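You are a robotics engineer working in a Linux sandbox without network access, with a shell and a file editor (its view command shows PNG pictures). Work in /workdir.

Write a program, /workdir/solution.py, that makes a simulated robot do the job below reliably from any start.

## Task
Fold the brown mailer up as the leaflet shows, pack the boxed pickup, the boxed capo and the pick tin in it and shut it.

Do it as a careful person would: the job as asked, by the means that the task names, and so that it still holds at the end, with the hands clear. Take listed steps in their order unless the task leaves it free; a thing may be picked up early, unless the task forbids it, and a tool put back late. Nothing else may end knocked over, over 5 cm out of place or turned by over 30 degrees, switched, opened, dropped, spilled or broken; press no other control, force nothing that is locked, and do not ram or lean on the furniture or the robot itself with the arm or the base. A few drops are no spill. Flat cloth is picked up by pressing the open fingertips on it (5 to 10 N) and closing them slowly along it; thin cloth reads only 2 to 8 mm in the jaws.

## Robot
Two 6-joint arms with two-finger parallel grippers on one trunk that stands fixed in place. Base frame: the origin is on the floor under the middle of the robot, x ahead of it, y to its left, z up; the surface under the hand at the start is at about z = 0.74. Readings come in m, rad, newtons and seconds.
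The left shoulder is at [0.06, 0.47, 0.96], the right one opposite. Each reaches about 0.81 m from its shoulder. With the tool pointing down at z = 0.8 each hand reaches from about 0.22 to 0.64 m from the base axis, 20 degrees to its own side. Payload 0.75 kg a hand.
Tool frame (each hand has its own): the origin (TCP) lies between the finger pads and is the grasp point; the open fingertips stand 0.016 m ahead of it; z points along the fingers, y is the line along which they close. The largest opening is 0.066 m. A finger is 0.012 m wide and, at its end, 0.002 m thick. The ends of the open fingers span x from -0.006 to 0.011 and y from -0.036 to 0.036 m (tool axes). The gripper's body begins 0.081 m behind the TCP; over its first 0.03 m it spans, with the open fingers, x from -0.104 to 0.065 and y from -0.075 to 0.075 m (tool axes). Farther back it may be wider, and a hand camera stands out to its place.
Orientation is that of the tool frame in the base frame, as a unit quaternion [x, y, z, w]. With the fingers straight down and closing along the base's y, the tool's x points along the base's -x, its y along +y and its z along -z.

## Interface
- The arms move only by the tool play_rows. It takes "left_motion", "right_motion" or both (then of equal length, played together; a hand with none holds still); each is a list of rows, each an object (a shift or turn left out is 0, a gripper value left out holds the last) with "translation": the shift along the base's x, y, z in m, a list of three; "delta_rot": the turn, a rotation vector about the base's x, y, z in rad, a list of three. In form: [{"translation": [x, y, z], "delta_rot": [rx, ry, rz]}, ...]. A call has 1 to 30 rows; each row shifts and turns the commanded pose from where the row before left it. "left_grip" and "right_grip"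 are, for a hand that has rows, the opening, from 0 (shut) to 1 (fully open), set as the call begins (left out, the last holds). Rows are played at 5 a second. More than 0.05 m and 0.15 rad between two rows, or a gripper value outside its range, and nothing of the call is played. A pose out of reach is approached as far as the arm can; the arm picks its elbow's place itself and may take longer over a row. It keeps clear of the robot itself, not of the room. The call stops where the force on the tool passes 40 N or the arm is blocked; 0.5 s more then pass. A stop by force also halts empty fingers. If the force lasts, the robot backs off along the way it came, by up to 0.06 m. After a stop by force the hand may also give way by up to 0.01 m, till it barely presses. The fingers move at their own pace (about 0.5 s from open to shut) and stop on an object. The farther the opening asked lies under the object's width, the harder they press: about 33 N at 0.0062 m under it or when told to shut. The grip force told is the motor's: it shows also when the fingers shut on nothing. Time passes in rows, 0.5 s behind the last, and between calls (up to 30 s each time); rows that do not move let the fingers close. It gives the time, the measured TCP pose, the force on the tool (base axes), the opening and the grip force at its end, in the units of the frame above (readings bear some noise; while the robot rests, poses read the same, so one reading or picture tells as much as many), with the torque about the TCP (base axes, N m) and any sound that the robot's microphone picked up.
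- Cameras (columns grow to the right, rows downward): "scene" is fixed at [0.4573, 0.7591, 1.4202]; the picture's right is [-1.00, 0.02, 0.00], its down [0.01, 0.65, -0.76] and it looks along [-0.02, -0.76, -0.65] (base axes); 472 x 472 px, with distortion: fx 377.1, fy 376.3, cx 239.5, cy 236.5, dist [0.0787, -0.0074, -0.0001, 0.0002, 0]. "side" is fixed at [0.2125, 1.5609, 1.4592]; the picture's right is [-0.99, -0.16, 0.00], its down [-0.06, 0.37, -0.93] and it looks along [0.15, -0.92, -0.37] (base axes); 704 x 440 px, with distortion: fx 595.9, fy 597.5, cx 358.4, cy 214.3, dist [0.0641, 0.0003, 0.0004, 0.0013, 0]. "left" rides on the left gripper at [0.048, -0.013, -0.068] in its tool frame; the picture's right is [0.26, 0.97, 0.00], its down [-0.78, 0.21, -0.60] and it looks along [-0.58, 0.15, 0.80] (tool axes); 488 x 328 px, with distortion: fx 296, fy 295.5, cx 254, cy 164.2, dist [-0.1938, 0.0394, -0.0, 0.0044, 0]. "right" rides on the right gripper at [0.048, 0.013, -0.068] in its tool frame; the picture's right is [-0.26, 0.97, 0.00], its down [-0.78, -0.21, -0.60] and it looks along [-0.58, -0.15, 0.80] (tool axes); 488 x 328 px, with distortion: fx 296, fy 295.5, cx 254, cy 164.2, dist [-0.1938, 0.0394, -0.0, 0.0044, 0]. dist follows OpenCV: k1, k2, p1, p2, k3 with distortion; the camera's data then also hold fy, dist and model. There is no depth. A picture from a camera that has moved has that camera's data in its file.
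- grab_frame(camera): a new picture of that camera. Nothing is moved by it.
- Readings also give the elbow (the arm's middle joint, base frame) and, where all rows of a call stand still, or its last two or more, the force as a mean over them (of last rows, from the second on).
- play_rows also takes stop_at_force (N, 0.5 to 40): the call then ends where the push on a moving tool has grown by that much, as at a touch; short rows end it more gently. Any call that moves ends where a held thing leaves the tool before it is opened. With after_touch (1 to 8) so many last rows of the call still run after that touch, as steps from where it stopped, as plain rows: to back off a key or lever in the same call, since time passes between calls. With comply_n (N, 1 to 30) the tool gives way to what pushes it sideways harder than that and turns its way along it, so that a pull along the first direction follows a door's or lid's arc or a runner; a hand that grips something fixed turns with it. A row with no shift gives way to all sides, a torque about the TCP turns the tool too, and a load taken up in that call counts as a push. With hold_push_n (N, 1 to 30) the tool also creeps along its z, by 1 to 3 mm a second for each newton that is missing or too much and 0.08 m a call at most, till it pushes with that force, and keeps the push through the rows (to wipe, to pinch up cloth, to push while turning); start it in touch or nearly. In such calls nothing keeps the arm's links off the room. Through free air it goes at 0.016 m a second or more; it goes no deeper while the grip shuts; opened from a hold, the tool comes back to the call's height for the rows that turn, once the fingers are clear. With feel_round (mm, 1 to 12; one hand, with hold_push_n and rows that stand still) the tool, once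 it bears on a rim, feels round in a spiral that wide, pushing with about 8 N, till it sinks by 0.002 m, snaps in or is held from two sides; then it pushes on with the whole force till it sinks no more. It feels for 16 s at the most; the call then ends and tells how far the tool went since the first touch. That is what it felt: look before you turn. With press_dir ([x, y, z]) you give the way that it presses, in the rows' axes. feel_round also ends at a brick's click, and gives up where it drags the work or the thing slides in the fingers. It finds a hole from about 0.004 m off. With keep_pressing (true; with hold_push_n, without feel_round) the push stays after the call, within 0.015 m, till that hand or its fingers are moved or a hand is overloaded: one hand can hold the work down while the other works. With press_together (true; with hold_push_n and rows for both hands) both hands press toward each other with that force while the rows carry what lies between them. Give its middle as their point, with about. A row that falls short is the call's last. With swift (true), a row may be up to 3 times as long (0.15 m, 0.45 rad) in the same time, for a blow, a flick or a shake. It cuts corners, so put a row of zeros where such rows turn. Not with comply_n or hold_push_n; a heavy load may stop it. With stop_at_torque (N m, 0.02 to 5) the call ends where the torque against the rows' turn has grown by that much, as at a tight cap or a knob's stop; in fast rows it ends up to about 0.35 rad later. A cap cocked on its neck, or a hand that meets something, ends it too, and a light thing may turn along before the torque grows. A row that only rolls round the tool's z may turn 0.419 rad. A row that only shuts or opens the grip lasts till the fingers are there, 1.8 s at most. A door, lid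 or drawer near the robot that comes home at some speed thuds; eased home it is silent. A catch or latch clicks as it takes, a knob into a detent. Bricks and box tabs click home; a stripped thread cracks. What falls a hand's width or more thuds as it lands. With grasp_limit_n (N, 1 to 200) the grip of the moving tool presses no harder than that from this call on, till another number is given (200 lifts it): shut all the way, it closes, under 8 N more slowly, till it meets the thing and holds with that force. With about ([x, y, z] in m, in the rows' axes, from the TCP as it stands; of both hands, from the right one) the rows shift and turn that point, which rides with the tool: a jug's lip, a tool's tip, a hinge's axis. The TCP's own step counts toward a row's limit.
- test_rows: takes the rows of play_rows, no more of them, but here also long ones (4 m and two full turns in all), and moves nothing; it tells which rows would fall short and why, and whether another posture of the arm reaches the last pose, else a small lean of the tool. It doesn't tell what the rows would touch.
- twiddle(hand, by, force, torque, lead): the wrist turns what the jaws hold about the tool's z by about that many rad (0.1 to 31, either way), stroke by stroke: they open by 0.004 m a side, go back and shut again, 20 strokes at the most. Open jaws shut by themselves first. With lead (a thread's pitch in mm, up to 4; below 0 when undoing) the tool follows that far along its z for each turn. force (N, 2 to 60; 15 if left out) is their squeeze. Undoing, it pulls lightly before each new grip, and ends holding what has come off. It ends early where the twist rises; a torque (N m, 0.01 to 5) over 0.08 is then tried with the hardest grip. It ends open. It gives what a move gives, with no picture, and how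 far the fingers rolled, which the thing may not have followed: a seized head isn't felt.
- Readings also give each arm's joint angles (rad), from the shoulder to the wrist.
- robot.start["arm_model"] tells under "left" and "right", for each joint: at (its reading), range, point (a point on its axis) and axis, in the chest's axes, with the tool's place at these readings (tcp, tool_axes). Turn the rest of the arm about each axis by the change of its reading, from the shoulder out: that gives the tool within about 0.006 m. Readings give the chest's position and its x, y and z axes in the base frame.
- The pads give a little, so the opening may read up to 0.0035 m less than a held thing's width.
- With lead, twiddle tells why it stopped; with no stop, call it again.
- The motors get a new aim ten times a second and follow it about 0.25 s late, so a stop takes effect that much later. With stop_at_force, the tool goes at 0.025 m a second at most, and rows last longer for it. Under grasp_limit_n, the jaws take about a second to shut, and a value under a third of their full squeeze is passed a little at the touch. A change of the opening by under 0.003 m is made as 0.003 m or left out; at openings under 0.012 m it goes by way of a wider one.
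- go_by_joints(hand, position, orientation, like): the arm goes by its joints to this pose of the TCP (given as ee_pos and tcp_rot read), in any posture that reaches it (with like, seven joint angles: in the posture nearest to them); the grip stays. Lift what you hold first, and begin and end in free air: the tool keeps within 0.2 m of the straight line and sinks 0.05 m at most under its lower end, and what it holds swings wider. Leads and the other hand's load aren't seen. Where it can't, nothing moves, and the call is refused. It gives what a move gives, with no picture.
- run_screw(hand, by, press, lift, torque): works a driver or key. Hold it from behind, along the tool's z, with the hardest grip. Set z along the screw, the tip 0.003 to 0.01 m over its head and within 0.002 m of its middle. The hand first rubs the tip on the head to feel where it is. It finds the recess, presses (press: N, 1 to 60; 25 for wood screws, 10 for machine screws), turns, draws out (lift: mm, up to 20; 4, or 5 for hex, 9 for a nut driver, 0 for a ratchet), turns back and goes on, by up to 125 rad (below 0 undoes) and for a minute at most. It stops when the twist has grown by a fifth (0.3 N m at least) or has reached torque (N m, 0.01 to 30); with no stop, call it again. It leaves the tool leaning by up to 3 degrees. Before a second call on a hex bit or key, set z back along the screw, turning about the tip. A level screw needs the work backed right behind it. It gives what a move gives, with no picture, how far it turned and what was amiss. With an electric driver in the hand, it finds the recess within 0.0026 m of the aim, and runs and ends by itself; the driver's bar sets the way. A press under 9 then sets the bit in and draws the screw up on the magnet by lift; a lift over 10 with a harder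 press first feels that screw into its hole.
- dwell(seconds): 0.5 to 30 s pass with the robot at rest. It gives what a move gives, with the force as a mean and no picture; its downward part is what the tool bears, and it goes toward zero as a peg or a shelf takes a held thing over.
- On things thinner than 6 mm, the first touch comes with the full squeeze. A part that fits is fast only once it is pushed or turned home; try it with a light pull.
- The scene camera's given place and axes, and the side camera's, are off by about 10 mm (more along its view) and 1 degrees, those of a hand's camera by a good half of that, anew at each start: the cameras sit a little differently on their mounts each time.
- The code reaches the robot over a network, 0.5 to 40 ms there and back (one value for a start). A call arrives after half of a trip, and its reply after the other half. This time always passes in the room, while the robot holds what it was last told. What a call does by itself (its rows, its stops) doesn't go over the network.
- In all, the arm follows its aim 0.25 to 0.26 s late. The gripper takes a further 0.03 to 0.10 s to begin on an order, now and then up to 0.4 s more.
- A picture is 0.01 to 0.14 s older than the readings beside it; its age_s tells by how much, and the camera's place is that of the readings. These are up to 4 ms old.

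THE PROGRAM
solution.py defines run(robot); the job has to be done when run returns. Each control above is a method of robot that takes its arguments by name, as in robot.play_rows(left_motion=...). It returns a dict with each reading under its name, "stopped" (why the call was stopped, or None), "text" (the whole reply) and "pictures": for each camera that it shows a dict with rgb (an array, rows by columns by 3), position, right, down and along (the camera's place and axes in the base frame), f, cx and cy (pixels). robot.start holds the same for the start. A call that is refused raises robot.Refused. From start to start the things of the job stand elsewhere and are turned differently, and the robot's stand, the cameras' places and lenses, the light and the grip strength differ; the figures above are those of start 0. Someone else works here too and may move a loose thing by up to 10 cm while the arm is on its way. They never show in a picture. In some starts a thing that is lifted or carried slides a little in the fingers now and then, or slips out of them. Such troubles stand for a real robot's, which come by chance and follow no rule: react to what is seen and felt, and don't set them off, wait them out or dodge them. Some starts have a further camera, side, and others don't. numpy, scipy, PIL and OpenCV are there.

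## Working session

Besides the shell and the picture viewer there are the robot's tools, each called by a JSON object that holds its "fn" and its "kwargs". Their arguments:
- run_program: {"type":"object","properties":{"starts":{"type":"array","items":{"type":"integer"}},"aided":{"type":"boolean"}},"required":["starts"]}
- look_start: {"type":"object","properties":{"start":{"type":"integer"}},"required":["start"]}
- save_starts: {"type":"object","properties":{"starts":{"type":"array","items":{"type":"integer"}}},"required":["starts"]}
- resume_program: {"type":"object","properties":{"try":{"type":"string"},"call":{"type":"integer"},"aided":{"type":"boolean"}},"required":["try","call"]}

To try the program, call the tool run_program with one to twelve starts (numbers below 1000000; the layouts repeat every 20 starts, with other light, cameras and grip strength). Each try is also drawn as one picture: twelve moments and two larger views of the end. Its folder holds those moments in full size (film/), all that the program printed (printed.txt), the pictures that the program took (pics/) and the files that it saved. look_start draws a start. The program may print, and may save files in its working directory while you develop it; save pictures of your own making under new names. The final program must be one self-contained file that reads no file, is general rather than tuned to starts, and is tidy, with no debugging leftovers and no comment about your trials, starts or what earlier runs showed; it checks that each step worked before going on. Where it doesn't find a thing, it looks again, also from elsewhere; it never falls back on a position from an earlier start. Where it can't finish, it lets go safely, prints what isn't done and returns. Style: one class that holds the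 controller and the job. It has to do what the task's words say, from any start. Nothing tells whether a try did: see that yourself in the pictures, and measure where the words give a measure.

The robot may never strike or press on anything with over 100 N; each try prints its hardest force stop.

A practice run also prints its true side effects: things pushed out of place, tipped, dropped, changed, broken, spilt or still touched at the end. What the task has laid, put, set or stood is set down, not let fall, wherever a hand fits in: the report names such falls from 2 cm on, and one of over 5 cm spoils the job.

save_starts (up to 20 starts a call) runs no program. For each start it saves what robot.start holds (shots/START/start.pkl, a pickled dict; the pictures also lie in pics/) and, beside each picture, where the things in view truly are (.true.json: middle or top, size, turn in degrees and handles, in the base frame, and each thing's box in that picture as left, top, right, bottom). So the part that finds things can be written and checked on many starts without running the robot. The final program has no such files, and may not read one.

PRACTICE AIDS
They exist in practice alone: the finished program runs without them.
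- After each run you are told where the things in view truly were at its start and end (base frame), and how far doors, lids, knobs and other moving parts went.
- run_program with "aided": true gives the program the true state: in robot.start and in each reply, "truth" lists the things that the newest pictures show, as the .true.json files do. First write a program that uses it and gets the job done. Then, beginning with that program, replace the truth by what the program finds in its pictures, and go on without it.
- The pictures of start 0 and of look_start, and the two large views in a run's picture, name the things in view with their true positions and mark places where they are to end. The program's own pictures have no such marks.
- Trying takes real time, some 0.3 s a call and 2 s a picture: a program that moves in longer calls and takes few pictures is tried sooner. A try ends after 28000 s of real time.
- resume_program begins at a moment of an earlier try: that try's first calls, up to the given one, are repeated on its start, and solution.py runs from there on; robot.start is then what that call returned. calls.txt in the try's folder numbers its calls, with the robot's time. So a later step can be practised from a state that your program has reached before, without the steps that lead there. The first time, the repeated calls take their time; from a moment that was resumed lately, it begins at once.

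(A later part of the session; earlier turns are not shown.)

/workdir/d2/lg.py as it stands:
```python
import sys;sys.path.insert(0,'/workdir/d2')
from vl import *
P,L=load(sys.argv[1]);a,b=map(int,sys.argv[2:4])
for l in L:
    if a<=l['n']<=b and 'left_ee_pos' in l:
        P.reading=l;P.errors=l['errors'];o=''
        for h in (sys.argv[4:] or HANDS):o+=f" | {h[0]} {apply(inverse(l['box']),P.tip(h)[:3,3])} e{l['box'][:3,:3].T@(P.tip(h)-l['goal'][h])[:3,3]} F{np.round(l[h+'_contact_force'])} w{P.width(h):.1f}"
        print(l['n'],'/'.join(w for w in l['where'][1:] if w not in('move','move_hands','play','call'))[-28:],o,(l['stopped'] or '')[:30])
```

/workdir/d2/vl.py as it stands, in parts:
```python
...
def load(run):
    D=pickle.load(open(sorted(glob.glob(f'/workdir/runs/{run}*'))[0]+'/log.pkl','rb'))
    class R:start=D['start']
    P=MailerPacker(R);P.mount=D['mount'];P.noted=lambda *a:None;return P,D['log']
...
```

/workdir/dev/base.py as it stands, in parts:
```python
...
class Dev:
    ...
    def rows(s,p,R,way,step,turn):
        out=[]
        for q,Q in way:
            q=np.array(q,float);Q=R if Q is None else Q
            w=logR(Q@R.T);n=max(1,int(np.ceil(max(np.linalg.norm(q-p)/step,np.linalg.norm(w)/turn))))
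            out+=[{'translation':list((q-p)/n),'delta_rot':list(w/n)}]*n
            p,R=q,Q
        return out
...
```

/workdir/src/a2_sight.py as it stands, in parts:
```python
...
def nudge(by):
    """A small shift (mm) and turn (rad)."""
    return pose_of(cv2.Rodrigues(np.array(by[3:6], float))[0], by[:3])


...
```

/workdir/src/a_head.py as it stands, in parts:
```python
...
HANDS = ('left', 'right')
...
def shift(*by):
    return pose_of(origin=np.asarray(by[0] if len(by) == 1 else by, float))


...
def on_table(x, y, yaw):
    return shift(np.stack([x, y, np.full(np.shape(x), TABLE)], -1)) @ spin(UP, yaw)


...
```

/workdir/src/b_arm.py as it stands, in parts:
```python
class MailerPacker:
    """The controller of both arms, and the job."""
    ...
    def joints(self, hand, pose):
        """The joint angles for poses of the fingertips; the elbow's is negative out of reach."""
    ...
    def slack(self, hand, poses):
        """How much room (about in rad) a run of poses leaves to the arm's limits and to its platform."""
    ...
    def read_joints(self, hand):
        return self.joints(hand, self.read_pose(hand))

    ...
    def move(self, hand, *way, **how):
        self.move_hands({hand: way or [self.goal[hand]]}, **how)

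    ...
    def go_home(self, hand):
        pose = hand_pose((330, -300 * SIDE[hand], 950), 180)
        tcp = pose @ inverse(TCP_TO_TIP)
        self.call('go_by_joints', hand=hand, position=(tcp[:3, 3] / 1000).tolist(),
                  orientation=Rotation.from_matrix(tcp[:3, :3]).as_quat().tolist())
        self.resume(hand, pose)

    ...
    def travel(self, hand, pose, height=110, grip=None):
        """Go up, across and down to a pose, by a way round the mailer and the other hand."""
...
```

```bash
cd /workdir; cat > tmp/fr.py <<'E'
import sys;sys.path.insert(0,'/workdir/d2')
from vl import *
for run in sys.argv[1:]:
    P,L=load(run);rows=[]
    for l in L:
        if 'left_ee_pos' in l:
            P.reading=l
            for h in HANDS:rows.append((P.read_joints(h)[2],np.linalg.norm(l[h+'_contact_force']),l['n'],h=='right'))
    r=np.array(rows);o=''
    for a,b in((0,.3),(.3,.4),(.4,.5),(.5,.6),(.6,.8),(.8,1.1),(1.1,3)):
        m=(r[:,0]>=a)&(r[:,0]<b)
        if m.any():k=r[m][r[m,1].argmax()];o+=f' {a}: {np.median(r[m,1]):.0f}/{k[1]:.0f}@{k[2]:.0f}{"lr"[int(k[3])]}'
    print(run,o)
E
python3 tmp/fr.py 065_start107 065_start104 065_start133 065_start109; ls runs | tail -12; cat d2/opt.py | head -70; cat d2/j1.py
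```

```text
065_start107  0.3: 14/26@252r 0.4: 15/29@390r 0.5: 20/26@315r 0.6: 20/23@179r 0.8: 19/22@230r 1.1: 6/21@186l
065_start104  0: 17/20@284r 0.3: 19/32@267r 0.4: 24/26@291r 0.5: 16/23@300r 0.6: 20/23@298r 0.8: 10/23@362r 1.1: 7/36@358l
065_start133  0.3: 14/29@280r 0.4: 20/31@262r 0.5: 18/28@592r 0.6: 19/31@500r 0.8: 18/23@604r 1.1: 8/25@404l
065_start109  0.5: 16/18@178r 0.8: 9/15@96l 1.1: 5/25@234l
060_start33
061_start33
062_start33
063_start33
064_start102
064_start103
064_start104
064_start109
065_start104
065_start107
065_start109
065_start133
import sys;sys.path.insert(0,'/workdir/d2')
from dry import *
import itertools
BOARD=[(427,-228,-81),(342,-239,-84),(549,-134,132),(327,-102,-75),(396,-128,154),(401,-183,-132),(385,-267,-73),(387,-156,-51),(389,-200,65),(370,-270,-90),(400,-150,-80),(373,-173,-25),(327,-234,-164),(432,-286,-87),(345,-277,113),(362,-189,-60),(431,-162,14),(379,-253,92),(328,-129,80),(382,-201,-110)]
LEAF=np.array([(.75,.37,.72,-.06),(.65,.34,.69,-.1),(.35,.65,.655,.22),(.70,.56,.66,.11),(.75,.53,.79,.1),(.65,.65,.66,.17),(.64,.46,.66,.08),(.64,.35,.58,-.06),(.76,.4,.79,-.06),(.61,.4,.66,-.03),(.69,.53,.75,.04),(.69,.4,.60,-.02),(.68,.45,.58,-.08),(.655,.33,.72,-.1),(.67,.41,.655,-.03),(.565,.65,.69,-.02),(.70,.49,.71,.07),(.70,.28,.67,-.15),(.68,.62,.72,.2),(.57,.52,.655,.08)])*1000
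for n in range(20):
    for f in glob.glob(f'/workdir/shots/{n}/pics/*.true.json'):
        for t in json.load(open(f))['things']:
            if t['name']=='red goods board':BOARD[n]=(t['centre'][0]*1000,t['centre'][1]*1000,t['yaw'])
def spots(xs=(240,420,10),ys=(40,360,15),ws=(-150,-19,10)):
    return np.stack(np.meshgrid(np.arange(*xs),np.arange(*ys),np.arange(*ws),indexing='ij'),-1).reshape(-1,3).astype(float)
def outline(folds):
    T=panel_poses(folds);P=[]
    for n,v in PANELS.items():
        o=np.array(v[3],float);o=np.vstack([o,(o+np.roll(o,1,0))/2]);P.append(apply(T[n],np.c_[o,np.full(len(o),1.5)]))
    return np.vstack(P)
def room(S,*folds):
    """layouts x spots: clearance in mm"""
    P=np.vstack([outline(f) for f in folds]);_,i=np.unique((P/12).round(),axis=0,return_index=True);P=P[i]
    W=apply(on_table(*S.T),P)[...,:2];z=P[:,2];out=[]
    plat=(W[:,z>22,0]-180).min(1) if (z>22).any() else np.full(len(S),99.)
    for b,l in zip(BOARD,LEAF):
        c,s=cos_sin(b[2]);Q=W[:,z<40]-b[:2];d=np.maximum(abs(Q@[c,s])-65,abs(Q@[-s,c])-110).min(1)
        a,e=l[:2],l[2:];t=unit(e-a);n=np.array([t[1],-t[0]]);Q=W-a
        lf=np.maximum(Q@n+z*.6,np.maximum(-Q@t,Q@t-np.linalg.norm(e-a))).min(1)
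        out.append(np.minimum(np.minimum(d,lf),plat+10))
    return np.array(out)
def reach(d,h,S,poses):
    poses=np.array(poses).reshape(-1,4,4);B=on_table(*S.T)
    return np.concatenate([d.slack(h,B[i:i+2000,None]@poses[None]) for i in range(0,len(S),2000)])
def traj(d,fn,h,n=10):
    d.rec.clear();d.box=on_table(330,170,-70);fn();R=[r for r in d.rec if r['h']==h and '~' not in r['tag']]
    P=np.array([inverse(r['box'])@r['goal'][h] for r in R]);w=[r['w'][h] for r in R]
    return P,w,R
def keys(P,n=8):
    f=np.c_[P[:,:3,3],P[:,:3,:3].reshape(-1,9)*200];i=[0];D=np.linalg.norm(f-f[0],axis=1)
    while len(i)<n and D.max()>8:i.append(D.argmax());D=np.minimum(D,np.linalg.norm(f-f[i[-1]],axis=1))
    return P[sorted(i)]
def swept(P,w):
    C=np.vstack([apply(p,parts(x)[0]) for p,x in zip(P,w)]);_,i=np.unique((C/6).round(),axis=0,return_index=True);return cKDTree(C[i])
def holders(tree,folds,points,gap=25,leans=(0,15,30,40,50),cams=range(0,360,30),tows=range(0,360,30)):
    out=[];H=parts(0)[0][::3]
    for (x,y),cam,lean,tow in itertools.product(points,cams,leans,tows):
        if lean==0 and tow:continue
        p=hand_pose((x,y,3),cam,lean,tow);Q=apply(p,H);high=Q[:,2]>45;dd=tree.query(Q,distance_upper_bound=60)[0]
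        g=min(dd[high].min(),dd[~high].min()+10,60)
        if g>=gap and not any(clear(f,p,0,8) for f in folds):out.append(((x,y,cam,lean,tow),p,round(g)))
    return out
def summary(S,ok):
    if not ok.any():return 'none'
    return ' '.join(f'{a}:{S[ok,i].min():.0f}..{S[ok,i].max():.0f}' for i,a in enumerate('xyw'))
def rank(d,S,Rm,okw,h,Hs,top=4,m=.04):
    S=S[okw];Rm=Rm[:,okw];res=[]
    if not len(S):print('  no spot');return
    for key,p,g in Hs:
        ok=reach(d,h,S,[p])>m
        if ok.any():res.append((round(np.sort(Rm[:,ok].max(1))[:3].mean()),int(ok.sum()),g,key,summary(S,ok),np.sort(Rm[:,ok].max(1))[:4].round()))
    for r in sorted(res,key=lambda r:-(min(r[0],40)+np.log(r[1])*8+min(r[2],40)*.7))[:top]:print('  ',*r)
def why(d,h,spot,poses):
    for p in poses:
        w=on_table(*spot)@p;q=d.joints(h,w);c=apply(w,GRIPPER_CORNERS);pl=np.maximum(c[:,0]-180,c[:,2]-833).min()
        print(p[:3,3].round(),np.array2string(q,precision=2),'plat',round(pl),'slack %.2f'%d.slack(h,w[None]))
def drag(d):
    d.drag(np.array([295,190,-95]));d.park('left');d.locate()
def ears(d):
    d.hold('right',d.box@hand_pose((75,92,CARD),0,30,0),13);d.locate()
    d.fold_flat('left','left back ear',(0,92),58.5,90,152,24,15);d.let_go('right');d.park('right')
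    d.hold('left',d.box@hand_pose((-45,92,CARD),270,18,240),13);d.locate()
    d.fold_flat('right','right back ear',(0,92),58.5,-90,156,33,15);d.park('right');d.let_go('left');d.park('left')
def rhook(d):
    d.hold('right',d.box@hand_pose((60,0,CARD),0,30,0),13);d.locate()
    d.fold_flat('left','left top',(0,0),72.1,90,170,20,5,2);d.let_go('right');d.park('right')
def lhook(d):
    d.hold('left',d.box@hand_pose((-40,0,CARD),270,20,150),13);d.locate()
    d.fold_flat('right','right top',(0,0),72.1,-90,170,25,5,2);d.park('right');d.let_go('left')
def carry(d):
    d.locate();g=grip_at(-132,96,-8,-1);d.pinch('left',d.on_panel('left back ear',g));d.turn('left','left back ear',g,'back',27);d.peek('lifted','side')
    for s in ((345,160,-55),(366,148,-7)):d.carry('left',np.array(s))
    d.turn('left','left back ear',g,'back',0);d.locate('down','scene','side')
def front(d):
    f=d.finger_at('front',(40,0),-90);d.travel('right',f(5,95,42),grip=36);d.correct('right');d.move('right',f(2,85,42),f(2.5,59,42),step=5)
    d.let_go('left',30)
    d.hold('left',d.box@hand_pose((40,30,CARD),180,40,100),9);d.locate('held','side','right')
    d.push_over('right',f,69.1,160,42,42,15);d.folds.update({'front':80,'left front ear':-12,'right front ear':-12});d.locate('front','scene','side')
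    if not d.folds['front']>60:raise Trouble('front')
LBE='left back ear'
def fears(d):
    d.park('right');d.let_go('left');d.locate();g=grip_at(-132,96,-52,1)
    d.pinch('left',d.on_panel(LBE,g));d.turn('left',LBE,g,'back',75);d.peek('up','side');d.wait(3);d.turn('left',LBE,g,'back',42)
    d.carry('left',np.array([325,190,-76]));d.locate()
    d.swing('right','right front ear',grip_at(139,-106,80,1),152,8,{'front':84});d.park('right');d.locate()
    if not d.folds['right front ear']>60:raise Trouble('front')
    d.carry('left',np.array([398,158,-52]));d.let_go('left',30);d.locate('fears','scene','side')
EAR=grip_at(-134,96,-65,1)
def back(d):
    d.pinch('left',d.on_panel(LBE,EAR));d.turn('left',LBE,EAR,'back',97);d.folds['back']=90
    d.move('left',push=-8*UP,least=3);d.locate('back','scene','side')
def router(d):d.raise_outer('right');d.locate()
def rroll(d):
    d.roll('right',35);d.locate()
def lear(d):
    d.let_go('left',30,80);d.park('left');d.locate();d.carry('right',np.array([405,152,-72]));d.locate('L','scene','side')
    d.swing('left','left front ear',grip_at(-139,-106,98,1),152,8,{'front':86});d.locate()
def louter(d):d.carry('right',np.array([400,150,-101]));d.locate();d.raise_outer('left',35);d.locate()
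def lroll(d):
    d.roll('left',27);d.locate()
    for h in HANDS:d.let_go(h,30,70);d.park(h)
    d.locate('box','scene','side')
def item(d,n):
    t=d.truth[n];return shift(0,0,9)@on_table(t['centre'][0]*1000,t['centre'][1]*1000,t['yaw'])
def goods(d):
    d.hold_wall('right');d.carry('right',np.array([358,92,-12]));d.let_go('right',30,70);d.locate()
    for n,x in(('boxed pickup',3),('boxed capo',53.5),('pick tin',-50.5)):
        d.pick(item(d,n));d.place(x);d.locate('in','right','scene');print(n,spot_of(inverse(d.box)@item(d,n)).round(),d.truth[n]['centre'][2],d.truth[n]['tilt'])
def tuck(d):
    d.hold_wall('right');d.carry('right',np.array([352,140,-85]));d.let_go('right',30,60);d.locate();d.hold_front('right',25,28);d.move('right',push=-5*UP,least=2);d.locate()
    d.swing('left','tuck',grip_at(-68,288,-20,1),112,5,rest=58);d.locate('tuck','scene','side')
def lwing(d):
    d.fold_wing('left');d.let_go('right',30,32);d.park('right');d.locate('lw','scene','side')
def rwing(d):
    d.hold_front('left',-5,18);d.move('left',push=-5*UP,least=2);d.locate();d.fold_wing('right');d.park('right');d.let_go('left',30,30);d.locate('rw','scene','side')
def shut(d):
    d.shut('left');d.park('left');d.locate('end','scene','side')
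STAGES=[drag,ears,rhook,lhook,carry,front,fears,back,router,rroll,lear,louter,lroll,goods,tuck,lwing,rwing,shut];RESUME=("061_start33","rwing")
```

```bash
cd /workdir; sed -n '/CHECK 2/,$p' runs/065_start104/out.txt | cut -c1-150 | head -22; python3 d2/lg.py 065_start104 330 392 left | cut -c1-110
```

```text
CHECK 2 311 t=513 [304. 190. -94.] LBE=94 RBE=92
322 look l1 109:1.00 e[ 0.7 -0.4  0.1] d1.1 
    6:-0/58/2 13:4/58/2 20:7/58/2 28:12/58/3 33:-1/20/0
354 caught: box[ 1. -1. -1.]  w65.4 e[ 0. -1. -3.]
    6:-0/57/2 13:4/57/2 20:6/57/2 28:11/57/3 33:-0/19/0
386 caught: box[ 2. -1. -1.]  w66.0 e[ 1. -3. -4.]
TROUBLE 3 391 the arm was stopped: stopped in row 1 (left hand): the force on the tool passed its limit at 40 N (the readings are from after the stop)
394 trouble: box[ 2.  0. -1.]  w65.7 e[0. 0. 0.] w0.0 e[ 4.  1. -0.]
406 look l1 140:0.98 e[-0.  -0.4  0.4] d1.0 
417 look l1 143:0.96 e[ 0.5 -1.4  0.5] d1.0 
    6:0/18/0
438 caught: box[26.  1.  1.]  w66.0 e[ 1. -1. -2.]
    6:0/18/0
458 caught: box[26.  1.  1.]  w66.0 e[-0.  0. -2.]
    6:0/18/0
477 caught: box[26.  1.  1.]  w66.0 e[-0. -1. -1.]
    6:0/18/0
498 caught: box[26.  1.  1.]  w65.7 e[ 0.  0. -2.]
    6:0/21/0
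519 caught: box[26.  1.  1.]  w65.7 e[ 0. -1. -1.]
TROUBLE 3 519 the edge did not come up ['left_hook', 'fold_up', 'fold_flat']
522 trouble: box[26.  1.  1.]  w65.7 e[ 0. -1. -1.] w0.0 e[-2.  5. 18.]
330 lat/catch_edge/close_lightly  | l [-215.4    1.9    3.7] e[-4.5  1.9 -0.5] F[-5.  5.  1.] w58.0 
331 atch_edge/close_lightly/wait  | l [-215.3    2.     3.7] e[-4.4  2.  -0.5] F[-5.  7.  1.] w58.0 
332 lat/catch_edge/close_lightly  | l [-215.3    2.1    3.7] e[-4.5  2.1 -1.3] F[-4.  6.  0.] w58.0 
333 lat/catch_edge/close_lightly  | l [-215.3    2.1    3.8] e[-4.5  2.1 -2. ] F[-4.  6. -3.] w58.0 
334 lat/catch_edge/close_lightly  | l [-215.3    2.     4. ] e[-4.4  2.  -2.6] F[-1.  6. -6.] w58.0 
335 lat/catch_edge/close_lightly  | l [-215.3    1.5    4.1] e[-4.4  1.5 -3.2] F[ 2.  5. -8.] w58.0 
336 lat/catch_edge/close_lightly  | l [-215.3    1.5    4.5] e[-4.4  1.5 -3.6] F[ 1.  6. -8.] w58.0 
337 lat/catch_edge/close_lightly  | l [-215.3    1.2    7.1] e[-4.6  1.2 -4.2] F[ 3.  5. -9.] w58.0 
338 lat/catch_edge/close_lightly  | l [-214.9    1.4   13.2] e[-4.7  1.4 -3.9] F[ 2.  3. -8.] w58.0 
339 lat/catch_edge/close_lightly  | l [-214.5    1.4   17.7] e[-4.8  1.4 -3.4] F[ 1.  4. -9.] w58.0 
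340 lat/catch_edge/close_lightly  | l [-213.8    1.3   21.4] e[-4.8  1.3 -2.9] F[ 2.  5. -8.] w58.0 
341 lat/catch_edge/close_lightly  | l [-213.7    1.3   23.6] e[-5.4  1.3 -3.5] F[ 1.  6. -9.] w58.0 
342 lat/catch_edge/close_lightly  | l [-213.     1.3   27.6] e[-5.7  1.3 -2.8] F[ 0.  4. -8.] w58.0 
343 lat/catch_edge/close_lightly  | l [-211.9    1.1   30.7] e[-5.6  1.1 -2.6] F[ 2.  5. -8.] w58.0 
344 lat/catch_edge/close_lightly  | l [-211.2    1.2   32.6] e[-6.1  1.2 -3.9] F[ 3.  5. -7.] w58.0 
345 lat/catch_edge/close_lightly  | l [-209.7    2.    37. ] e[-5.9  2.  -3.4] F[ 2.  5. -7.] w58.0 
346 lat/catch_edge/close_lightly  | l [-208.     2.    40.2] e[-5.5  2.  -3.6] F[ 2.  5. -7.] w58.0 
347 lat/catch_edge/close_lightly  | l [-206.3    2.3   43. ] e[-5.4  2.3 -4.1] F[ 3.  5. -5.] w58.0 
348 lat/catch_edge/close_lightly  | l [-198.1    0.9   48.3] e[ 1.3  0.9 -2.2] F[ 2.  0. -8.] w47.1 
349 atch_edge/close_lightly/wait  | l [-197.9    0.8   48.4] e[ 1.5  0.8 -2.1] F[ 0. -1. -5.] w32.2 
350 atch_edge/close_lightly/wait  | l [-197.9    1.    48.5] e[ 1.4  1.  -2. ] F[ 2. -1. -5.] w20.1 
351 atch_edge/close_lightly/wait  | l [-197.9    1.2   48.6] e[ 1.4  1.2 -1.9] F[ 1. -0. -5.] w20.1 
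352 fold_up/fold_flat/catch_edge  | l [-197.9    1.3   48.7] e[ 1.4  1.3 -1.8] F[ 1. -1. -4.] w65.4 
353 fold_up/fold_flat/catch_edge  | l [-223.2   -1.    19.9] e[ 0.2 -1.  -3.2] F[ 2. -0.  5.] w65.4 
355 /fold_flat/catch_edge/travel  | l [-217.5   -0.9   11.1] e[ 1.4 -0.9 -3.8] F[ 1. -0.  4.] w65.4 
356 /fold_flat/catch_edge/travel  | l [-218.    -2.     8.9] e[ 0.9 -2.  -4.1] F[1. 1. 5.] w65.4 
357 fold_flat/catch_edge/correct  | l [-217.9   -0.6    9.4] e[ 0.9 -0.6 -3.6] F[-2.  0. -6.] w65.4 
358 d_flat/catch_edge/touch_down  | l [-218.5    0.1    4.1] e[0.3 0.1 2.1] F[-10.   4.  34.] w65.4 
359 lat/catch_edge/close_lightly  | l [-220.7    1.5    3.2] e[-9.9  1.5  0.7] F[-9. 12. 27.] w60.5 
360 atch_edge/close_lightly/wait  | l [-220.6    1.6    3.2] e[-9.8  1.6  0.7] F[-10.  12.  26.] w60.5 
361 lat/catch_edge/close_lightly  | l [-220.6    1.5    3.4] e[-9.7  1.5  0.1] F[-1. 10. 12.] w60.5 
362 lat/catch_edge/close_lightly  | l [-214.6    1.     3.8] e[-3.8  1.  -0.3] F[-4.  6.  1.] w57.3 
363 atch_edge/close_lightly/wait  | l [-214.6    1.1    3.9] e[-3.8  1.1 -0.2] F[-4.  5.  1.] w57.3 
364 lat/catch_edge/close_lightly  | l [-214.5    1.2    3.9] e[-3.7  1.2 -1. ] F[-2.  6. -0.] w57.3 
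365 lat/catch_edge/close_lightly  | l [-214.6    1.1    3.9] e[-3.8  1.1 -1.8] F[-1.  5. -3.] w57.3 
366 lat/catch_edge/close_lightly  | l [-214.5    1.1    4. ] e[-3.7  1.1 -2.5] F[-1.  6. -3.] w57.3 
367 lat/catch_edge/close_lightly  | l [-214.6    1.     4.1] e[-3.8  1.  -3.2] F[-0.  5. -6.] w57.3 
368 lat/catch_edge/close_lightly  | l [-214.6    0.6    4.4] e[-3.8  0.6 -3.8] F[-0.  4. -8.] w57.0 
369 lat/catch_edge/close_lightly  | l [-214.6    0.5    7.2] e[-4.   0.5 -4.2] F[ 1.  4. -8.] w57.0 
370 lat/catch_edge/close_lightly  | l [-214.6    0.6   12.9] e[-4.4  0.6 -4.2] F[ 2.  4. -9.] w57.0 
371 lat/catch_edge/close_lightly  | l [-214.2    0.5   16.9] e[-4.5  0.5 -4.4] F[ 1.  5. -8.] w57.0 
372 lat/catch_edge/close_lightly  | l [-213.4    0.3   21.5] e[-4.4  0.3 -3.5] F[ 0.  5. -8.] w57.0 
373 lat/catch_edge/close_lightly  | l [-213.2    0.4   23.5] e[-5.   0.4 -4.3] F[-0.  4. -7.] w57.0 
374 lat/catch_edge/close_lightly  | l [-212.3    0.5   26.7] e[-5.   0.5 -4.5] F[ 0.  6. -8.] w57.0 
375 lat/catch_edge/close_lightly  | l [-211.7    0.1   29.6] e[-5.4  0.1 -5. ] F[-0.  5. -8.] w57.0 
376 lat/catch_edge/close_lightly  | l [-210.3    1.1   34.1] e[-5.2  1.1 -4.3] F[ 3.  3. -7.] w57.3 
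377 lat/catch_edge/close_lightly  | l [-209.3    1.7   37.5] e[-5.5  1.7 -4. ] F[ 6.  3. -6.] w57.3 
378 lat/catch_edge/close_lightly  | l [-207.9    1.8   40.8] e[-5.4  1.8 -3.6] F[ 1.  5. -5.] w57.3 
379 lat/catch_edge/close_lightly  | l [-206.5    1.5   44.1] e[-5.5  1.5 -3.3] F[ 1.  6. -4.] w57.3 
380 lat/catch_edge/close_lightly  | l [-197.9    1.3   47.9] e[ 1.4  1.3 -2.3] F[ 2. -0. -5.] w46.2 
381 atch_edge/close_lightly/wait  | l [-197.9    1.4   48. ] e[ 1.4  1.4 -2.2] F[ 3. -0. -5.] w31.3 
382 atch_edge/close_lightly/wait  | l [-198.     1.4   48.1] e[ 1.4  1.4 -2.1] F[ 5. -2. -5.] w19.2 
383 atch_edge/close_lightly/wait  | l [-198.     1.5   48.1] e[ 1.4  1.5 -2.1] F[ 5. -1. -5.] w19.2 
384 fold_up/fold_flat/catch_edge  | l [-198.     1.5   48.2] e[ 1.4  1.5 -2.1] F[ 5. -2. -6.] w66.0 
385 fold_up/fold_flat/catch_edge  | l [-222.3   -2.9   19.3] e[ 1.1 -2.9 -3.8] F[2. 0. 5.] w66.0 
387 /fold_flat/catch_edge/travel  | l [-217.8   -1.6   11.1] e[ 1.  -1.6 -3.8] F[2. 0. 4.] w66.0 
388 /fold_flat/catch_edge/travel  | l [-217.6   -1.5    9.4] e[ 1.3 -1.5 -3.6] F[1. 0. 4.] w66.0 
389 fold_flat/catch_edge/correct  | l [-219.5   -3.4    8.7] e[-0.6 -3.4 -4.3] F[ 6. -1. -3.] w66.0 
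390 d_flat/catch_edge/touch_down  | l [-220.3   -2.4    3.7] e[-1.5 -2.4  1.7] F[-6.  2. 33.] w66.0 
391 d_flat/catch_edge/touch_down  | l [-220.4   -2.5    4.1] e[-1.6 -2.5  3.6] F[-2. -0.  7.] w65.7 stopped in
```

```bash
cd /workdir; ls runs/065_start104; sed -n '5,7p' runs/065_start104/calls.txt | cut -c1-400; ls dev d2 tmp | head -150 | tr '\n' ' '; nproc
```

```text
calls.txt
ck_0.pkl
ck_1.pkl
ck_2.pkl
film
film.png
log.pkl
out.txt
pics
printed.txt
solution.py
5 8.0 s dwell
6 8.0 s grab_frame
7 15.8 s play_rows
d2: ang.py devsub.py dry.py j1.py j2.py j3.py lg.py opt.py sheet.py tt.py vl.py  dev: base.py ctl.py dry.py e1.py e2.py e3.py e4.py e5.py e6.py e7.py e8.py e9.py f1.py f2.py f3.py flatfit.py g1.py g2.py g3.py gap.py geo.py kin0.py ops.py reach.py sheet.py trace.py vis0.py  tmp: Rup.npy a.png c1.py cal33.pkl ck_back.pkl ck_backears.pkl ck_drag.pkl ck_ear.pkl ck_front.pkl ck_frontears.pkl ck_hooks.pkl ck_t1.pkl ck_t2.pkl ck_t3.pkl ck_t4.pkl e0.py e20.py e21.py e22.py e23.py e24.py e25.py e26.py ed.py err.py f0.py fing.pkl fits.pkl fr.py fr2.py fr3.py fr4.py g0.py g1.py g2.py g3.py gs.py half.npy k.py lay.py log.pkl map.py mo.py mosaic.png n1.py o1.py o2.py o3.py o4.py o5.py o6.py o7.py sc0.png sc12.png sc18.png sc6.png t1.py t2.py tr.py v1.py v2.py v3.py v4.py v5.py v6.py v7.py v8.py v9.py 2
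```

```bash
cd /workdir; for r in 133 104 107; do echo $r; grep -A1 "^    6:" runs/065_start$r/out.txt | cut -c1-150 | grep -v "^--" | head -14; done; python3 - <<'E'
import pickle,glob,numpy as np
np.set_printoptions(precision=1,suppress=True,linewidth=200)
for f in sorted(glob.glob('/workdir/runs/065_*/ck_*.pkl')):
    class U(pickle.Unpickler):
        def find_class(s,m,n):
            try:return super().find_class(m,n)
            except Exception:return object
    d=U(open(f,'rb')).load();print(f[-18:],d['bias']['left']*1000,d['bias']['right']*1000)
E
```

```text
133
    6:4/50/2 13:15/47/2 18:2/20/0
190 caught: box[-1.  1. -1.] LBE=2 w65.9 e[-1. -2. -1.]
    6:7/51/2 13:19/44/3 20:26/41/2 28:51/22/0
222 caught: box[ 0.  1. -1.] LBE=24 w65.9 e[-1. -2. -1.]
    6:11/54/2 13:14/50/2 20:24/47/3 28:33/44/3 33:40/44/3
290 caught: box[-3.  1.  2.] RBE=15 w65.9 e[-0. -2.  1.]
    6:1/57/2 13:3/57/2 20:7/57/3 28:12/57/3 36:18/57/2 43:27/57/1 50:31/57/2
377 caught: box[ 1.  0. -1.] LI=5 LT=10 w65.9 e[-0. -3. -2.]
    6:0/60/2 13:4/61/3 20:7/61/3 28:12/61/3 36:18/61/2 43:32/60/2 50:40/60/2
444 caught: box[-2.  1.  1.] RT=16 w65.9 e[ 0. -1. -0.]
104
    6:3/50/2 13:14/47/2 20:22/44/3 28:32/41/2 33:37/41/2
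223 caught: box[-1. -0. -1.] LBE=14 w66.0 e[-1. -2. -3.]
    6:7/54/2 13:15/46/3 20:25/44/3 28:34/44/2 33:39/44/2
294 caught: box[-2.  0.  2.] RBE=15 w66.0 e[-1. -0.  2.]
    6:-0/58/2 13:4/58/2 20:7/58/2 28:12/58/3 33:-1/20/0
354 caught: box[ 1. -1. -1.]  w65.4 e[ 0. -1. -3.]
    6:-0/57/2 13:4/57/2 20:6/57/2 28:11/57/3 33:-0/19/0
386 caught: box[ 2. -1. -1.]  w66.0 e[ 1. -3. -4.]
    6:0/18/0
438 caught: box[26.  1.  1.]  w66.0 e[ 1. -1. -2.]
    6:0/18/0
458 caught: box[26.  1.  1.]  w66.0 e[-0.  0. -2.]
    6:0/18/0
477 caught: box[26.  1.  1.]  w66.0 e[-0. -1. -1.]
107
    6:5/56/2 13:15/52/2 20:24/49/2 28:31/49/2 33:36/49/2
213 caught: box[ 1.  1. -0.] LBE=13 w66.0 e[ 1. -3. -1.]
    6:0/19/0
312 caught: box[-25.  -1.   0.] LBE=91 w65.8 e[-2.  2.  3.]
    6:-0/19/0
335 caught: box[-26.  -1.   0.]  w66.0 e[-2.  4.  2.]
    6:-0/22/0
354 caught: box[-26.  -1.   0.]  w65.8 e[-3.  4.  3.]
    6:0/21/0
374 caught: box[-26.  -1.   0.]  w66.0 e[-3.  3.  2.]
    6:1/20/0
394 caught: box[-27.  -1.   0.]  w66.0 e[-2.  4.  2.]
_start104/ck_0.pkl [-1.1  5.1  0.   0.  -0.5 -1.2] [-0.4  3.1  0.   2.8  0.  -1.6]
_start104/ck_1.pkl [-4.3  5.1 -1.6 -2.9 -3.9 -0.6] [-0.4  3.1 -1.4  2.8 -3.  -1.6]
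_start104/ck_2.pkl [-4.3  5.1 -1.6  0.1 -2.7 -3.6] [-0.4  6.3 -5.5 -0.2 -0.8  1.4]
_start107/ck_0.pkl [ 0.   4.   0.  -2.2 -3.5  6.4] [ 0.   2.8  0.   1.  -3.  -1.3]
_start107/ck_1.pkl [-1.4  4.1 -1.1 -3.6 -3.7  8. ] [ 0.   4.4 -1.9  4.  -5.1 -4.3]
_start133/ck_0.pkl [ 0.   2.5  3.   0.  -3.   0.7] [0.  1.4 0.  0.  0.  0. ]
_start133/ck_1.pkl [-1.2  6.9  0.  -3.5 -6.   1.7] [ 0.   1.5 -2.3  0.8 -2.6 -0.1]
_start133/ck_2.pkl [ 0.5  9.2 -0.5 -0.5 -3.  -1.3] [ 0.8  4.5 -5.3 -1.6  0.4  1.8]
_start133/ck_3.pkl [-2.5 10.5 -0.5 -4.3 -3.5  1.2] [ 0.8  7.5 -8.3 -4.6  0.4  4.8]
_start133/ck_4.pkl [-2.4 10.5 -0.5 -1.5 -2.6  0.6] [ 0.8  8.9 -8.3 -1.6  0.4  1.8]
_start133/ck_5.pkl [ 0.7 13.2 -3.5 -4.5 -2.6  4.7] [ -0.2  10.8 -11.3  -4.5   0.4   4.8]
_start133/ck_6.pkl [ 0.7 13.2 -0.5 -6.7 -8.6  7.7] [ -0.2  13.8 -14.3  -1.5   3.4   1.8]
```

```bash
cd /workdir; cat > d2/ident.py <<'E'

def run(robot):
    import pickle
    d=MailerPacker(robot);out=[]
    for h in HANDS:d.go_home(h)
    L=pickle.load(open('/workdir/tmp/poses.pkl','rb'));rnd=np.random.default_rng(1)
    d.box=on_table(2000,0,0)
    def note(h,tag):out.append((h,tag,d.joints(h,d.sent[h]),d.read_joints(h),d.lag[h].copy(),d.reading['clock'],d.reading[h+'_contact_force']))
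    try:
      for h in HANDS:
        for p in L[h]:
            try:
                d.travel(h,p,height=0);note(h,0)
                for k in range(2):
                    d.move(h,shift(rnd.normal(0,7,3))@p@nudge(np.r_[0,0,0,rnd.normal(0,.04,3)]),step=5);note(h,1)
            except Trouble as e:print(e)
        d.go_home(h);note(h,2)
    finally:pickle.dump(out,open('id.pkl','wb'))
E
python3 - <<'E'
import sys;sys.path.insert(0,'/workdir/d2')
from vl import *
P,L=load('065_start133');out={}
for h in HANDS:
    G_=[]
    for l in L:
        if h in l['goal'] and l['goal'][h][2,3]<860:
            p=l['goal'][h].copy();p[2,3]=max(p[2,3]+70,850)
            if P.slack(h,p[None])>.05:G_.append(p)
    G_=np.array(G_);f=np.c_[G_[:,:3,3],G_[:,:3,:3].reshape(-1,9)*100];i=[0];D=np.linalg.norm(f-f[0],axis=1)
    while len(i)<26:i.append(D.argmax());D=np.minimum(D,np.linalg.norm(f-f[i[-1]],axis=1))
    out[h]=G_[sorted(i)];print(h,len(G_),G_[:,:3,3].min(0),G_[:,:3,3].max(0))
pickle.dump(out,open('/workdir/tmp/poses.pkl','wb'))
E
cat src/a_head.py src/a2_sight.py src/b_arm.py d2/ident.py > solution.py
```

```text
left 504 [269.9   3.3 850. ] [451.9 434.3 920. ]
right 288 [ 274.7 -153.8  850. ] [509.4 134.8 928.5]
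```

{"fn": "run_program", "kwargs": {"starts": [104,107,133,109], "aided": true}}

```text
start 104: the program ran to its end; ended at 308 s after 212 calls; force stops 0; side effects: none; picture: runs/066_start104/film.png
truly, at the start (base frame, m): brown mailer middle [0.401, 0.32, 0.741], turned -100.0 degrees; boxed pickup middle [0.428, -0.061, 0.76], turned 154.0 degrees; brown mailer inside top [0.405, 0.32, 0.743], turned -100.0 degrees; boxed capo middle [0.361, -0.2, 0.758], turned 154.0 degrees; pick tin middle [0.395, -0.13, 0.757], turned 154.0 degrees; brown mailer left outer wall middle [0.426, 0.456, 0.741], turned to 0.0 degrees (shut 90.0, open 0.0); red goods board middle [0.396, -0.129, 0.744], turned 154.0 degrees; brown mailer back wall middle [0.496, 0.303, 0.741], turned to -0.0 degrees (shut 90.0, open 0.0); brown mailer front wall middle [0.307, 0.337, 0.741], turned to 0.0 degrees (shut 90.0, open 0.0); brown mailer left back ear middle [0.517, 0.429, 0.741], turned to 0.0 degrees (shut 90.0, open 0.0); brown mailer left wall top middle [0.433, 0.493, 0.741], turned to 0.0 degrees (shut 90.0, open 0.0); brown mailer left front ear middle [0.331, 0.463, 0.741], turned to -0.0 degrees (shut 90.0, open 0.0); brown mailer right inner wall middle [0.363, 0.111, 0.741], turned to 0.0 degrees (shut 90.0, open 0.0); brown mailer left inner wall middle [0.439, 0.53, 0.741], turned to 0.0 degrees (shut 90.0, open 0.0); brown mailer right outer wall middle [0.377, 0.185, 0.741], turned to 0.0 degrees (shut 90.0, open 0.0); brown mailer lid middle [0.589, 0.286, 0.741], turned to -0.0 degrees (shut 90.0, open 0.0)
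truly, at the end (base frame, m): brown mailer middle [0.401, 0.32, 0.741], turned -100.0 degrees; boxed pickup middle [0.428, -0.061, 0.76], turned 154.0 degrees; brown mailer inside top [0.405, 0.32, 0.743], turned -100.0 degrees; boxed capo middle [0.361, -0.2, 0.758], turned 154.0 degrees; pick tin middle [0.395, -0.13, 0.757], turned 154.0 degrees; brown mailer front wall middle [0.307, 0.337, 0.741], turned to 0.0 degrees (shut 90.0, open 0.0); brown mailer right front ear middle [0.285, 0.212, 0.741], turned to -0.0 degrees (shut 90.0, open 0.0); brown mailer right outer wall middle [0.377, 0.185, 0.741], turned to 0.0 degrees (shut 90.0, open 0.0); brown mailer left front ear middle [0.331, 0.463, 0.741], turned to -0.0 degrees (shut 90.0, open 0.0); brown mailer right wall top middle [0.37, 0.147, 0.741], turned to 0.0 degrees (shut 90.0, open 0.0); brown mailer back wall middle [0.496, 0.303, 0.741], turned to -0.0 degrees (shut 90.0, open 0.0); red goods board middle [0.396, -0.129, 0.744], turned 154.0 degrees; brown mailer left outer wall middle [0.426, 0.456, 0.741], turned to 0.0 degrees (shut 90.0, open 0.0); brown mailer right back ear middle [0.472, 0.178, 0.741], turned to 0.0 degrees (shut 90.0, open 0.0); brown mailer right inner wall middle [0.363, 0.111, 0.741], turned to 0.0 degrees (shut 90.0, open 0.0); brown mailer left wall top middle [0.433, 0.493, 0.741], turned to 0.0 degrees (shut 90.0, open 0.0)
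truly, parts that move: brown mailer left outer wall turns from 90 (shut) to 0 (open) degrees: 0 at the start, 0 to 0 on the way, 0 at the end; brown mailer back wall turns from 90 (shut) to 0 (open) degrees: -0 at the start, -0 to -0 on the way, -0 at the end; brown mailer front wall turns from 90 (shut) to 0 (open) degrees: 0 at the start, 0 to 0 on the way, 0 at the end; brown mailer left back ear turns from 90 (shut) to 0 (open) degrees: 0 at the start, 0 to 0 on the way, 0 at the end; brown mailer left wall top turns from 90 (shut) to 0 (open) degrees: 0 at the start, 0 to 0 on the way, 0 at the end; brown mailer left front ear turns from 90 (shut) to 0 (open) degrees: -0 at the start, -0 to -0 on the way, -0 at the end; brown mailer right inner wall turns from 90 (shut) to 0 (open) degrees: 0 at the start, 0 to 0 on the way, 0 at the end; brown mailer left inner wall turns from 90 (shut) to 0 (open) degrees: 0 at the start, 0 to 0 on the way, 0 at the end
the left hand cannot reach [357.  -4. 923.]

start 107: the program ran to its end; ended at 312 s after 212 calls; force stops 0; side effects: none; picture: runs/066_start107/film.png
truly, at the start (base frame, m): brown mailer middle [0.291, 0.181, 0.741], turned -77.0 degrees; boxed pickup middle [0.328, -0.203, 0.76], turned -51.0 degrees; brown mailer inside top [0.295, 0.182, 0.743], turned -77.0 degrees; boxed capo middle [0.449, -0.107, 0.758], turned -51.0 degrees; pick tin middle [0.389, -0.155, 0.757], turned -51.0 degrees; brown mailer back wall middle [0.384, 0.203, 0.741], turned to -0.0 degrees (shut 90.0, open 0.0); brown mailer lid middle [0.476, 0.224, 0.741], turned to -0.0 degrees (shut 90.0, open 0.0); red goods board middle [0.387, -0.156, 0.744], turned -51.0 degrees; brown mailer left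 back ear middle [0.354, 0.326, 0.741], turned to 0.0 degrees (shut 90.0, open 0.0); brown mailer left lid wing middle [0.449, 0.339, 0.741], turned to 0.0 degrees (shut 90.0, open 0.0); brown mailer right inner wall middle [0.34, -0.027, 0.741], turned to 0.0 degrees (shut 90.0, open 0.0); brown mailer right back ear middle [0.412, 0.078, 0.741], turned to 0.0 degrees (shut 90.0, open 0.0); brown mailer left outer wall middle [0.259, 0.315, 0.741], turned to 0.0 degrees (shut 90.0, open 0.0); brown mailer right lid wing middle [0.504, 0.11, 0.741], turned to 0.0 degrees (shut 90.0, open 0.0); brown mailer right wall top middle [0.331, 0.009, 0.741], turned to 0.0 degrees (shut 90.0, open 0.0); brown mailer tuck flap middle [0.564, 0.245, 0.741], turned to -0.0 degrees (shut 90.0, open 0.0)
truly, at the end (base frame, m): brown mailer middle [0.291, 0.181, 0.741], turned -77.0 degrees; boxed pickup middle [0.328, -0.203, 0.76], turned -51.0 degrees; brown mailer inside top [0.295, 0.182, 0.743], turned -77.0 degrees; boxed capo middle [0.449, -0.107, 0.758], turned -51.0 degrees; pick tin middle [0.389, -0.155, 0.757], turned -51.0 degrees; brown mailer left back ear middle [0.354, 0.326, 0.741], turned to 0.0 degrees (shut 90.0, open 0.0); brown mailer left outer wall middle [0.259, 0.315, 0.741], turned to 0.0 degrees (shut 90.0, open 0.0); brown mailer left wall top middle [0.25, 0.352, 0.741], turned to 0.0 degrees (shut 90.0, open 0.0); brown mailer back wall middle [0.384, 0.203, 0.741], turned to -0.0 degrees (shut 90.0, open 0.0); brown mailer left inner wall middle [0.242, 0.388, 0.741], turned to 0.0 degrees (shut 90.0, open 0.0); brown mailer left lid wing middle [0.449, 0.339, 0.741], turned to 0.0 degrees (shut 90.0, open 0.0); red goods board middle [0.387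, -0.156, 0.744], turned -51.0 degrees; brown mailer left front ear middle [0.169, 0.283, 0.741], turned to -0.0 degrees (shut 90.0, open 0.0); brown mailer lid middle [0.476, 0.224, 0.741], turned to -0.0 degrees (shut 90.0, open 0.0); brown mailer front wall middle [0.198, 0.159, 0.741], turned to 0.0 degrees (shut 90.0, open 0.0); orange patch cord middle [0.569, -0.264, 0.752]
truly, parts that move: brown mailer back wall turns from 90 (shut) to 0 (open) degrees: -0 at the start, -0 to -0 on the way, -0 at the end; brown mailer lid turns from 90 (shut) to 0 (open) degrees: -0 at the start, -0 to -0 on the way, -0 at the end; brown mailer left back ear turns from 90 (shut) to 0 (open) degrees: 0 at the start, 0 to 0 on the way, 0 at the end; brown mailer left lid wing turns from 90 (shut) to 0 (open) degrees: 0 at the start, 0 to 0 on the way, 0 at the end; brown mailer right inner wall turns from 90 (shut) to 0 (open) degrees: 0 at the start, 0 to 0 on the way, 0 at the end; brown mailer right back ear turns from 90 (shut) to 0 (open) degrees: 0 at the start, 0 to 0 on the way, 0 at the end; brown mailer left outer wall turns from 90 (shut) to 0 (open) degrees: 0 at the start, 0 to 0 on the way, 0 at the end; brown mailer right lid wing turns from 90 (shut) to 0 (open) degrees: 0 at the start, 0 to 0 on the way, 0 at the end
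the left hand cannot reach [357.  -4. 923.]

start 133: the program ran to its end; ended at 309 s after 212 calls; force stops 0; side effects: none; picture: runs/066_start133/film.png
truly, at the start (base frame, m): brown mailer middle [0.318, 0.037, 0.741], turned -68.0 degrees; boxed pickup middle [0.357, -0.29, 0.76], turned -87.0 degrees; brown mailer inside top [0.321, 0.038, 0.743], turned -68.0 degrees; boxed capo middle [0.511, -0.283, 0.758], turned -87.0 degrees; pick tin middle [0.434, -0.286, 0.757], turned -87.0 degrees; brown mailer front wall middle [0.229, 0.001, 0.741], turned to 0.0 degrees (shut 90.0, open 0.0); brown mailer right front ear middle [0.277, -0.117, 0.741], turned to -0.0 degrees (shut 90.0, open 0.0); brown mailer right outer wall middle [0.369, -0.091, 0.741], turned to 0.0 degrees (shut 90.0, open 0.0); brown mailer back wall middle [0.407, 0.073, 0.741], turned to -0.0 degrees (shut 90.0, open 0.0); red goods board middle [0.432, -0.286, 0.744], turned -87.0 degrees; brown mailer right wall top middle [0.383, -0.126, 0.741], turned to 0.0 degrees (shut 90.0, open 0.0); brown mailer left front ear middle [0.182, 0.12, 0.741], turned to -0.0 degrees (shut 90.0, open 0.0); brown mailer right back ear middle [0.453, -0.046, 0.741], turned to 0.0 degrees (shut 90.0, open 0.0); brown mailer left outer wall middle [0.266, 0.165, 0.741], turned to 0.0 degrees (shut 90.0, open 0.0); brown mailer right inner wall middle [0.397, -0.161, 0.741], turned to 0.0 degrees (shut 90.0, open 0.0); brown mailer left back ear middle [0.358, 0.191, 0.741], turned to 0.0 degrees (shut 90.0, open 0.0)
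truly, at the end (base frame, m): brown mailer middle [0.318, 0.037, 0.741], turned -68.0 degrees; boxed pickup middle [0.357, -0.29, 0.76], turned -87.0 degrees; brown mailer inside top [0.321, 0.038, 0.743], turned -68.0 degrees; boxed capo middle [0.511, -0.283, 0.758], turned -87.0 degrees; pick tin middle [0.434, -0.286, 0.757], turned -87.0 degrees; red goods board middle [0.432, -0.286, 0.744], turned -87.0 degrees; brown mailer left back ear middle [0.358, 0.191, 0.741], turned to 0.0 degrees (shut 90.0, open 0.0); brown mailer left inner wall middle [0.238, 0.235, 0.741], turned to 0.0 degrees (shut 90.0, open 0.0); brown mailer left wall top middle [0.252, 0.2, 0.741], turned to 0.0 degrees (shut 90.0, open 0.0); brown mailer left lid wing middle [0.451, 0.217, 0.741], turned to 0.0 degrees (shut 90.0, open 0.0); brown mailer left outer wall middle [0.266, 0.165, 0.741], turned to 0.0 degrees (shut 90.0, open 0.0); brown mailer right inner wall middle [0.397, -0.161, 0.741], turned to 0.0 degrees (shut 90.0, open 0.0); brown mailer right wall top middle [0.383, -0.126, 0.741], turned to 0.0 degrees (shut 90.0, open 0.0); brown mailer right front ear middle [0.277, -0.117, 0.741], turned to -0.0 degrees (shut 90.0, open 0.0); brown mailer right outer wall middle [0.369, -0.091, 0.741], turned to 0.0 degrees (shut 90.0, open 0.0); brown mailer left front ear middle [0.182, 0.12, 0.741], turned to -0.0 degrees (shut 90.0, open 0.0)
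truly, parts that move: brown mailer front wall turns from 90 (shut) to 0 (open) degrees: 0 at the start, 0 to 0 on the way, 0 at the end; brown mailer right front ear turns from 90 (shut) to 0 (open) degrees: -0 at the start, -0 to -0 on the way, -0 at the end; brown mailer right outer wall turns from 90 (shut) to 0 (open) degrees: 0 at the start, 0 to 0 on the way, 0 at the end; brown mailer back wall turns from 90 (shut) to 0 (open) degrees: -0 at the start, -0 to -0 on the way, -0 at the end; brown mailer right wall top turns from 90 (shut) to 0 (open) degrees: 0 at the start, 0 to 0 on the way, 0 at the end; brown mailer left front ear turns from 90 (shut) to 0 (open) degrees: -0 at the start, -0 to -0 on the way, -0 at the end; brown mailer right back ear turns from 90 (shut) to 0 (open) degrees: 0 at the start, 0 to 0 on the way, 0 at the end; brown mailer left outer wall turns from 90 (shut) to 0 (open) degrees: 0 at the start, 0 to 0 on the way, 0 at the end
the left hand cannot reach [357.  -4. 923.]

start 109: the program ran to its end; ended at 308 s after 212 calls; force stops 0; side effects: none; picture: runs/066_start109/film.png
truly, at the start (base frame, m): brown mailer middle [0.283, 0.055, 0.741], turned -123.0 degrees; boxed pickup middle [0.256, -0.338, 0.76], turned -35.0 degrees; brown mailer inside top [0.286, 0.053, 0.743], turned -123.0 degrees; boxed capo middle [0.344, -0.212, 0.758], turned -35.0 degrees; pick tin middle [0.3, -0.275, 0.757], turned -35.0 degrees; brown mailer back wall middle [0.364, 0.003, 0.741], turned to -0.0 degrees (shut 90.0, open 0.0); brown mailer right outer wall middle [0.208, -0.061, 0.741], turned to 0.0 degrees (shut 90.0, open 0.0); brown mailer right back ear middle [0.293, -0.103, 0.741], turned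 to 0.0 degrees (shut 90.0, open 0.0); brown mailer front wall middle [0.203, 0.107, 0.741], turned to 0.0 degrees (shut 90.0, open 0.0); brown mailer right wall top middle [0.187, -0.092, 0.741], turned to 0.0 degrees (shut 90.0, open 0.0); brown mailer right front ear middle [0.134, 0.0, 0.741], turned to -0.0 degrees (shut 90.0, open 0.0); brown mailer lid middle [0.443, -0.048, 0.741], turned to -0.0 degrees (shut 90.0, open 0.0); brown mailer right inner wall middle [0.167, -0.124, 0.741], turned to 0.0 degrees (shut 90.0, open 0.0); brown mailer right lid wing middle [0.379, -0.148, 0.741], turned to 0.0 degrees (shut 90.0, open 0.0); brown mailer left back ear middle [0.432, 0.111, 0.741], turned to 0.0 degrees (shut 90.0, open 0.0); brown mailer left outer wall middle [0.358, 0.171, 0.741], turned to 0.0 degrees (shut 90.0, open 0.0)
truly, at the end (base frame, m): brown mailer middle [0.283, 0.055, 0.741], turned -123.0 degrees; boxed pickup middle [0.256, -0.338, 0.76], turned -35.0 degrees; brown mailer inside top [0.286, 0.053, 0.743], turned -123.0 degrees; boxed capo middle [0.344, -0.212, 0.758], turned -35.0 degrees; pick tin middle [0.3, -0.275, 0.757], turned -35.0 degrees; red goods board middle [0.299, -0.277, 0.744], turned -35.0 degrees; brown mailer left inner wall middle [0.399, 0.234, 0.741], turned to 0.0 degrees (shut 90.0, open 0.0); brown mailer left front ear middle [0.273, 0.214, 0.741], turned to -0.0 degrees (shut 90.0, open 0.0); brown mailer left wall top middle [0.379, 0.203, 0.741], turned to 0.0 degrees (shut 90.0, open 0.0); brown mailer left outer wall middle [0.358, 0.171, 0.741], turned to 0.0 degrees (shut 90.0, open 0.0); brown mailer right lid wing middle [0.379, -0.148, 0.741], turned to 0.0 degrees (shut 90.0, open 0.0);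 brown mailer right back ear middle [0.293, -0.103, 0.741], turned to 0.0 degrees (shut 90.0, open 0.0); orange jack plug middle [0.552, -0.246, 0.756], turned -179.0 degrees; brown mailer left back ear middle [0.432, 0.111, 0.741], turned to 0.0 degrees (shut 90.0, open 0.0); brown mailer front wall middle [0.203, 0.107, 0.741], turned to 0.0 degrees (shut 90.0, open 0.0); orange patch cord middle [0.569, -0.364, 0.752]
truly, parts that move: brown mailer back wall turns from 90 (shut) to 0 (open) degrees: -0 at the start, -0 to -0 on the way, -0 at the end; brown mailer right outer wall turns from 90 (shut) to 0 (open) degrees: 0 at the start, 0 to 0 on the way, 0 at the end; brown mailer right back ear turns from 90 (shut) to 0 (open) degrees: 0 at the start, 0 to 0 on the way, 0 at the end; brown mailer front wall turns from 90 (shut) to 0 (open) degrees: 0 at the start, 0 to 0 on the way, 0 at the end; brown mailer right wall top turns from 90 (shut) to 0 (open) degrees: 0 at the start, 0 to 0 on the way, 0 at the end; brown mailer right front ear turns from 90 (shut) to 0 (open) degrees: -0 at the start, -0 to -0 on the way, -0 at the end; brown mailer lid turns from 90 (shut) to 0 (open) degrees: -0 at the start, -0 to -0 on the way, -0 at the end; brown mailer right inner wall turns from 90 (shut) to 0 (open) degrees: 0 at the start, 0 to 0 on the way, 0 at the end
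the left hand cannot reach [357.  -4. 923.]
```

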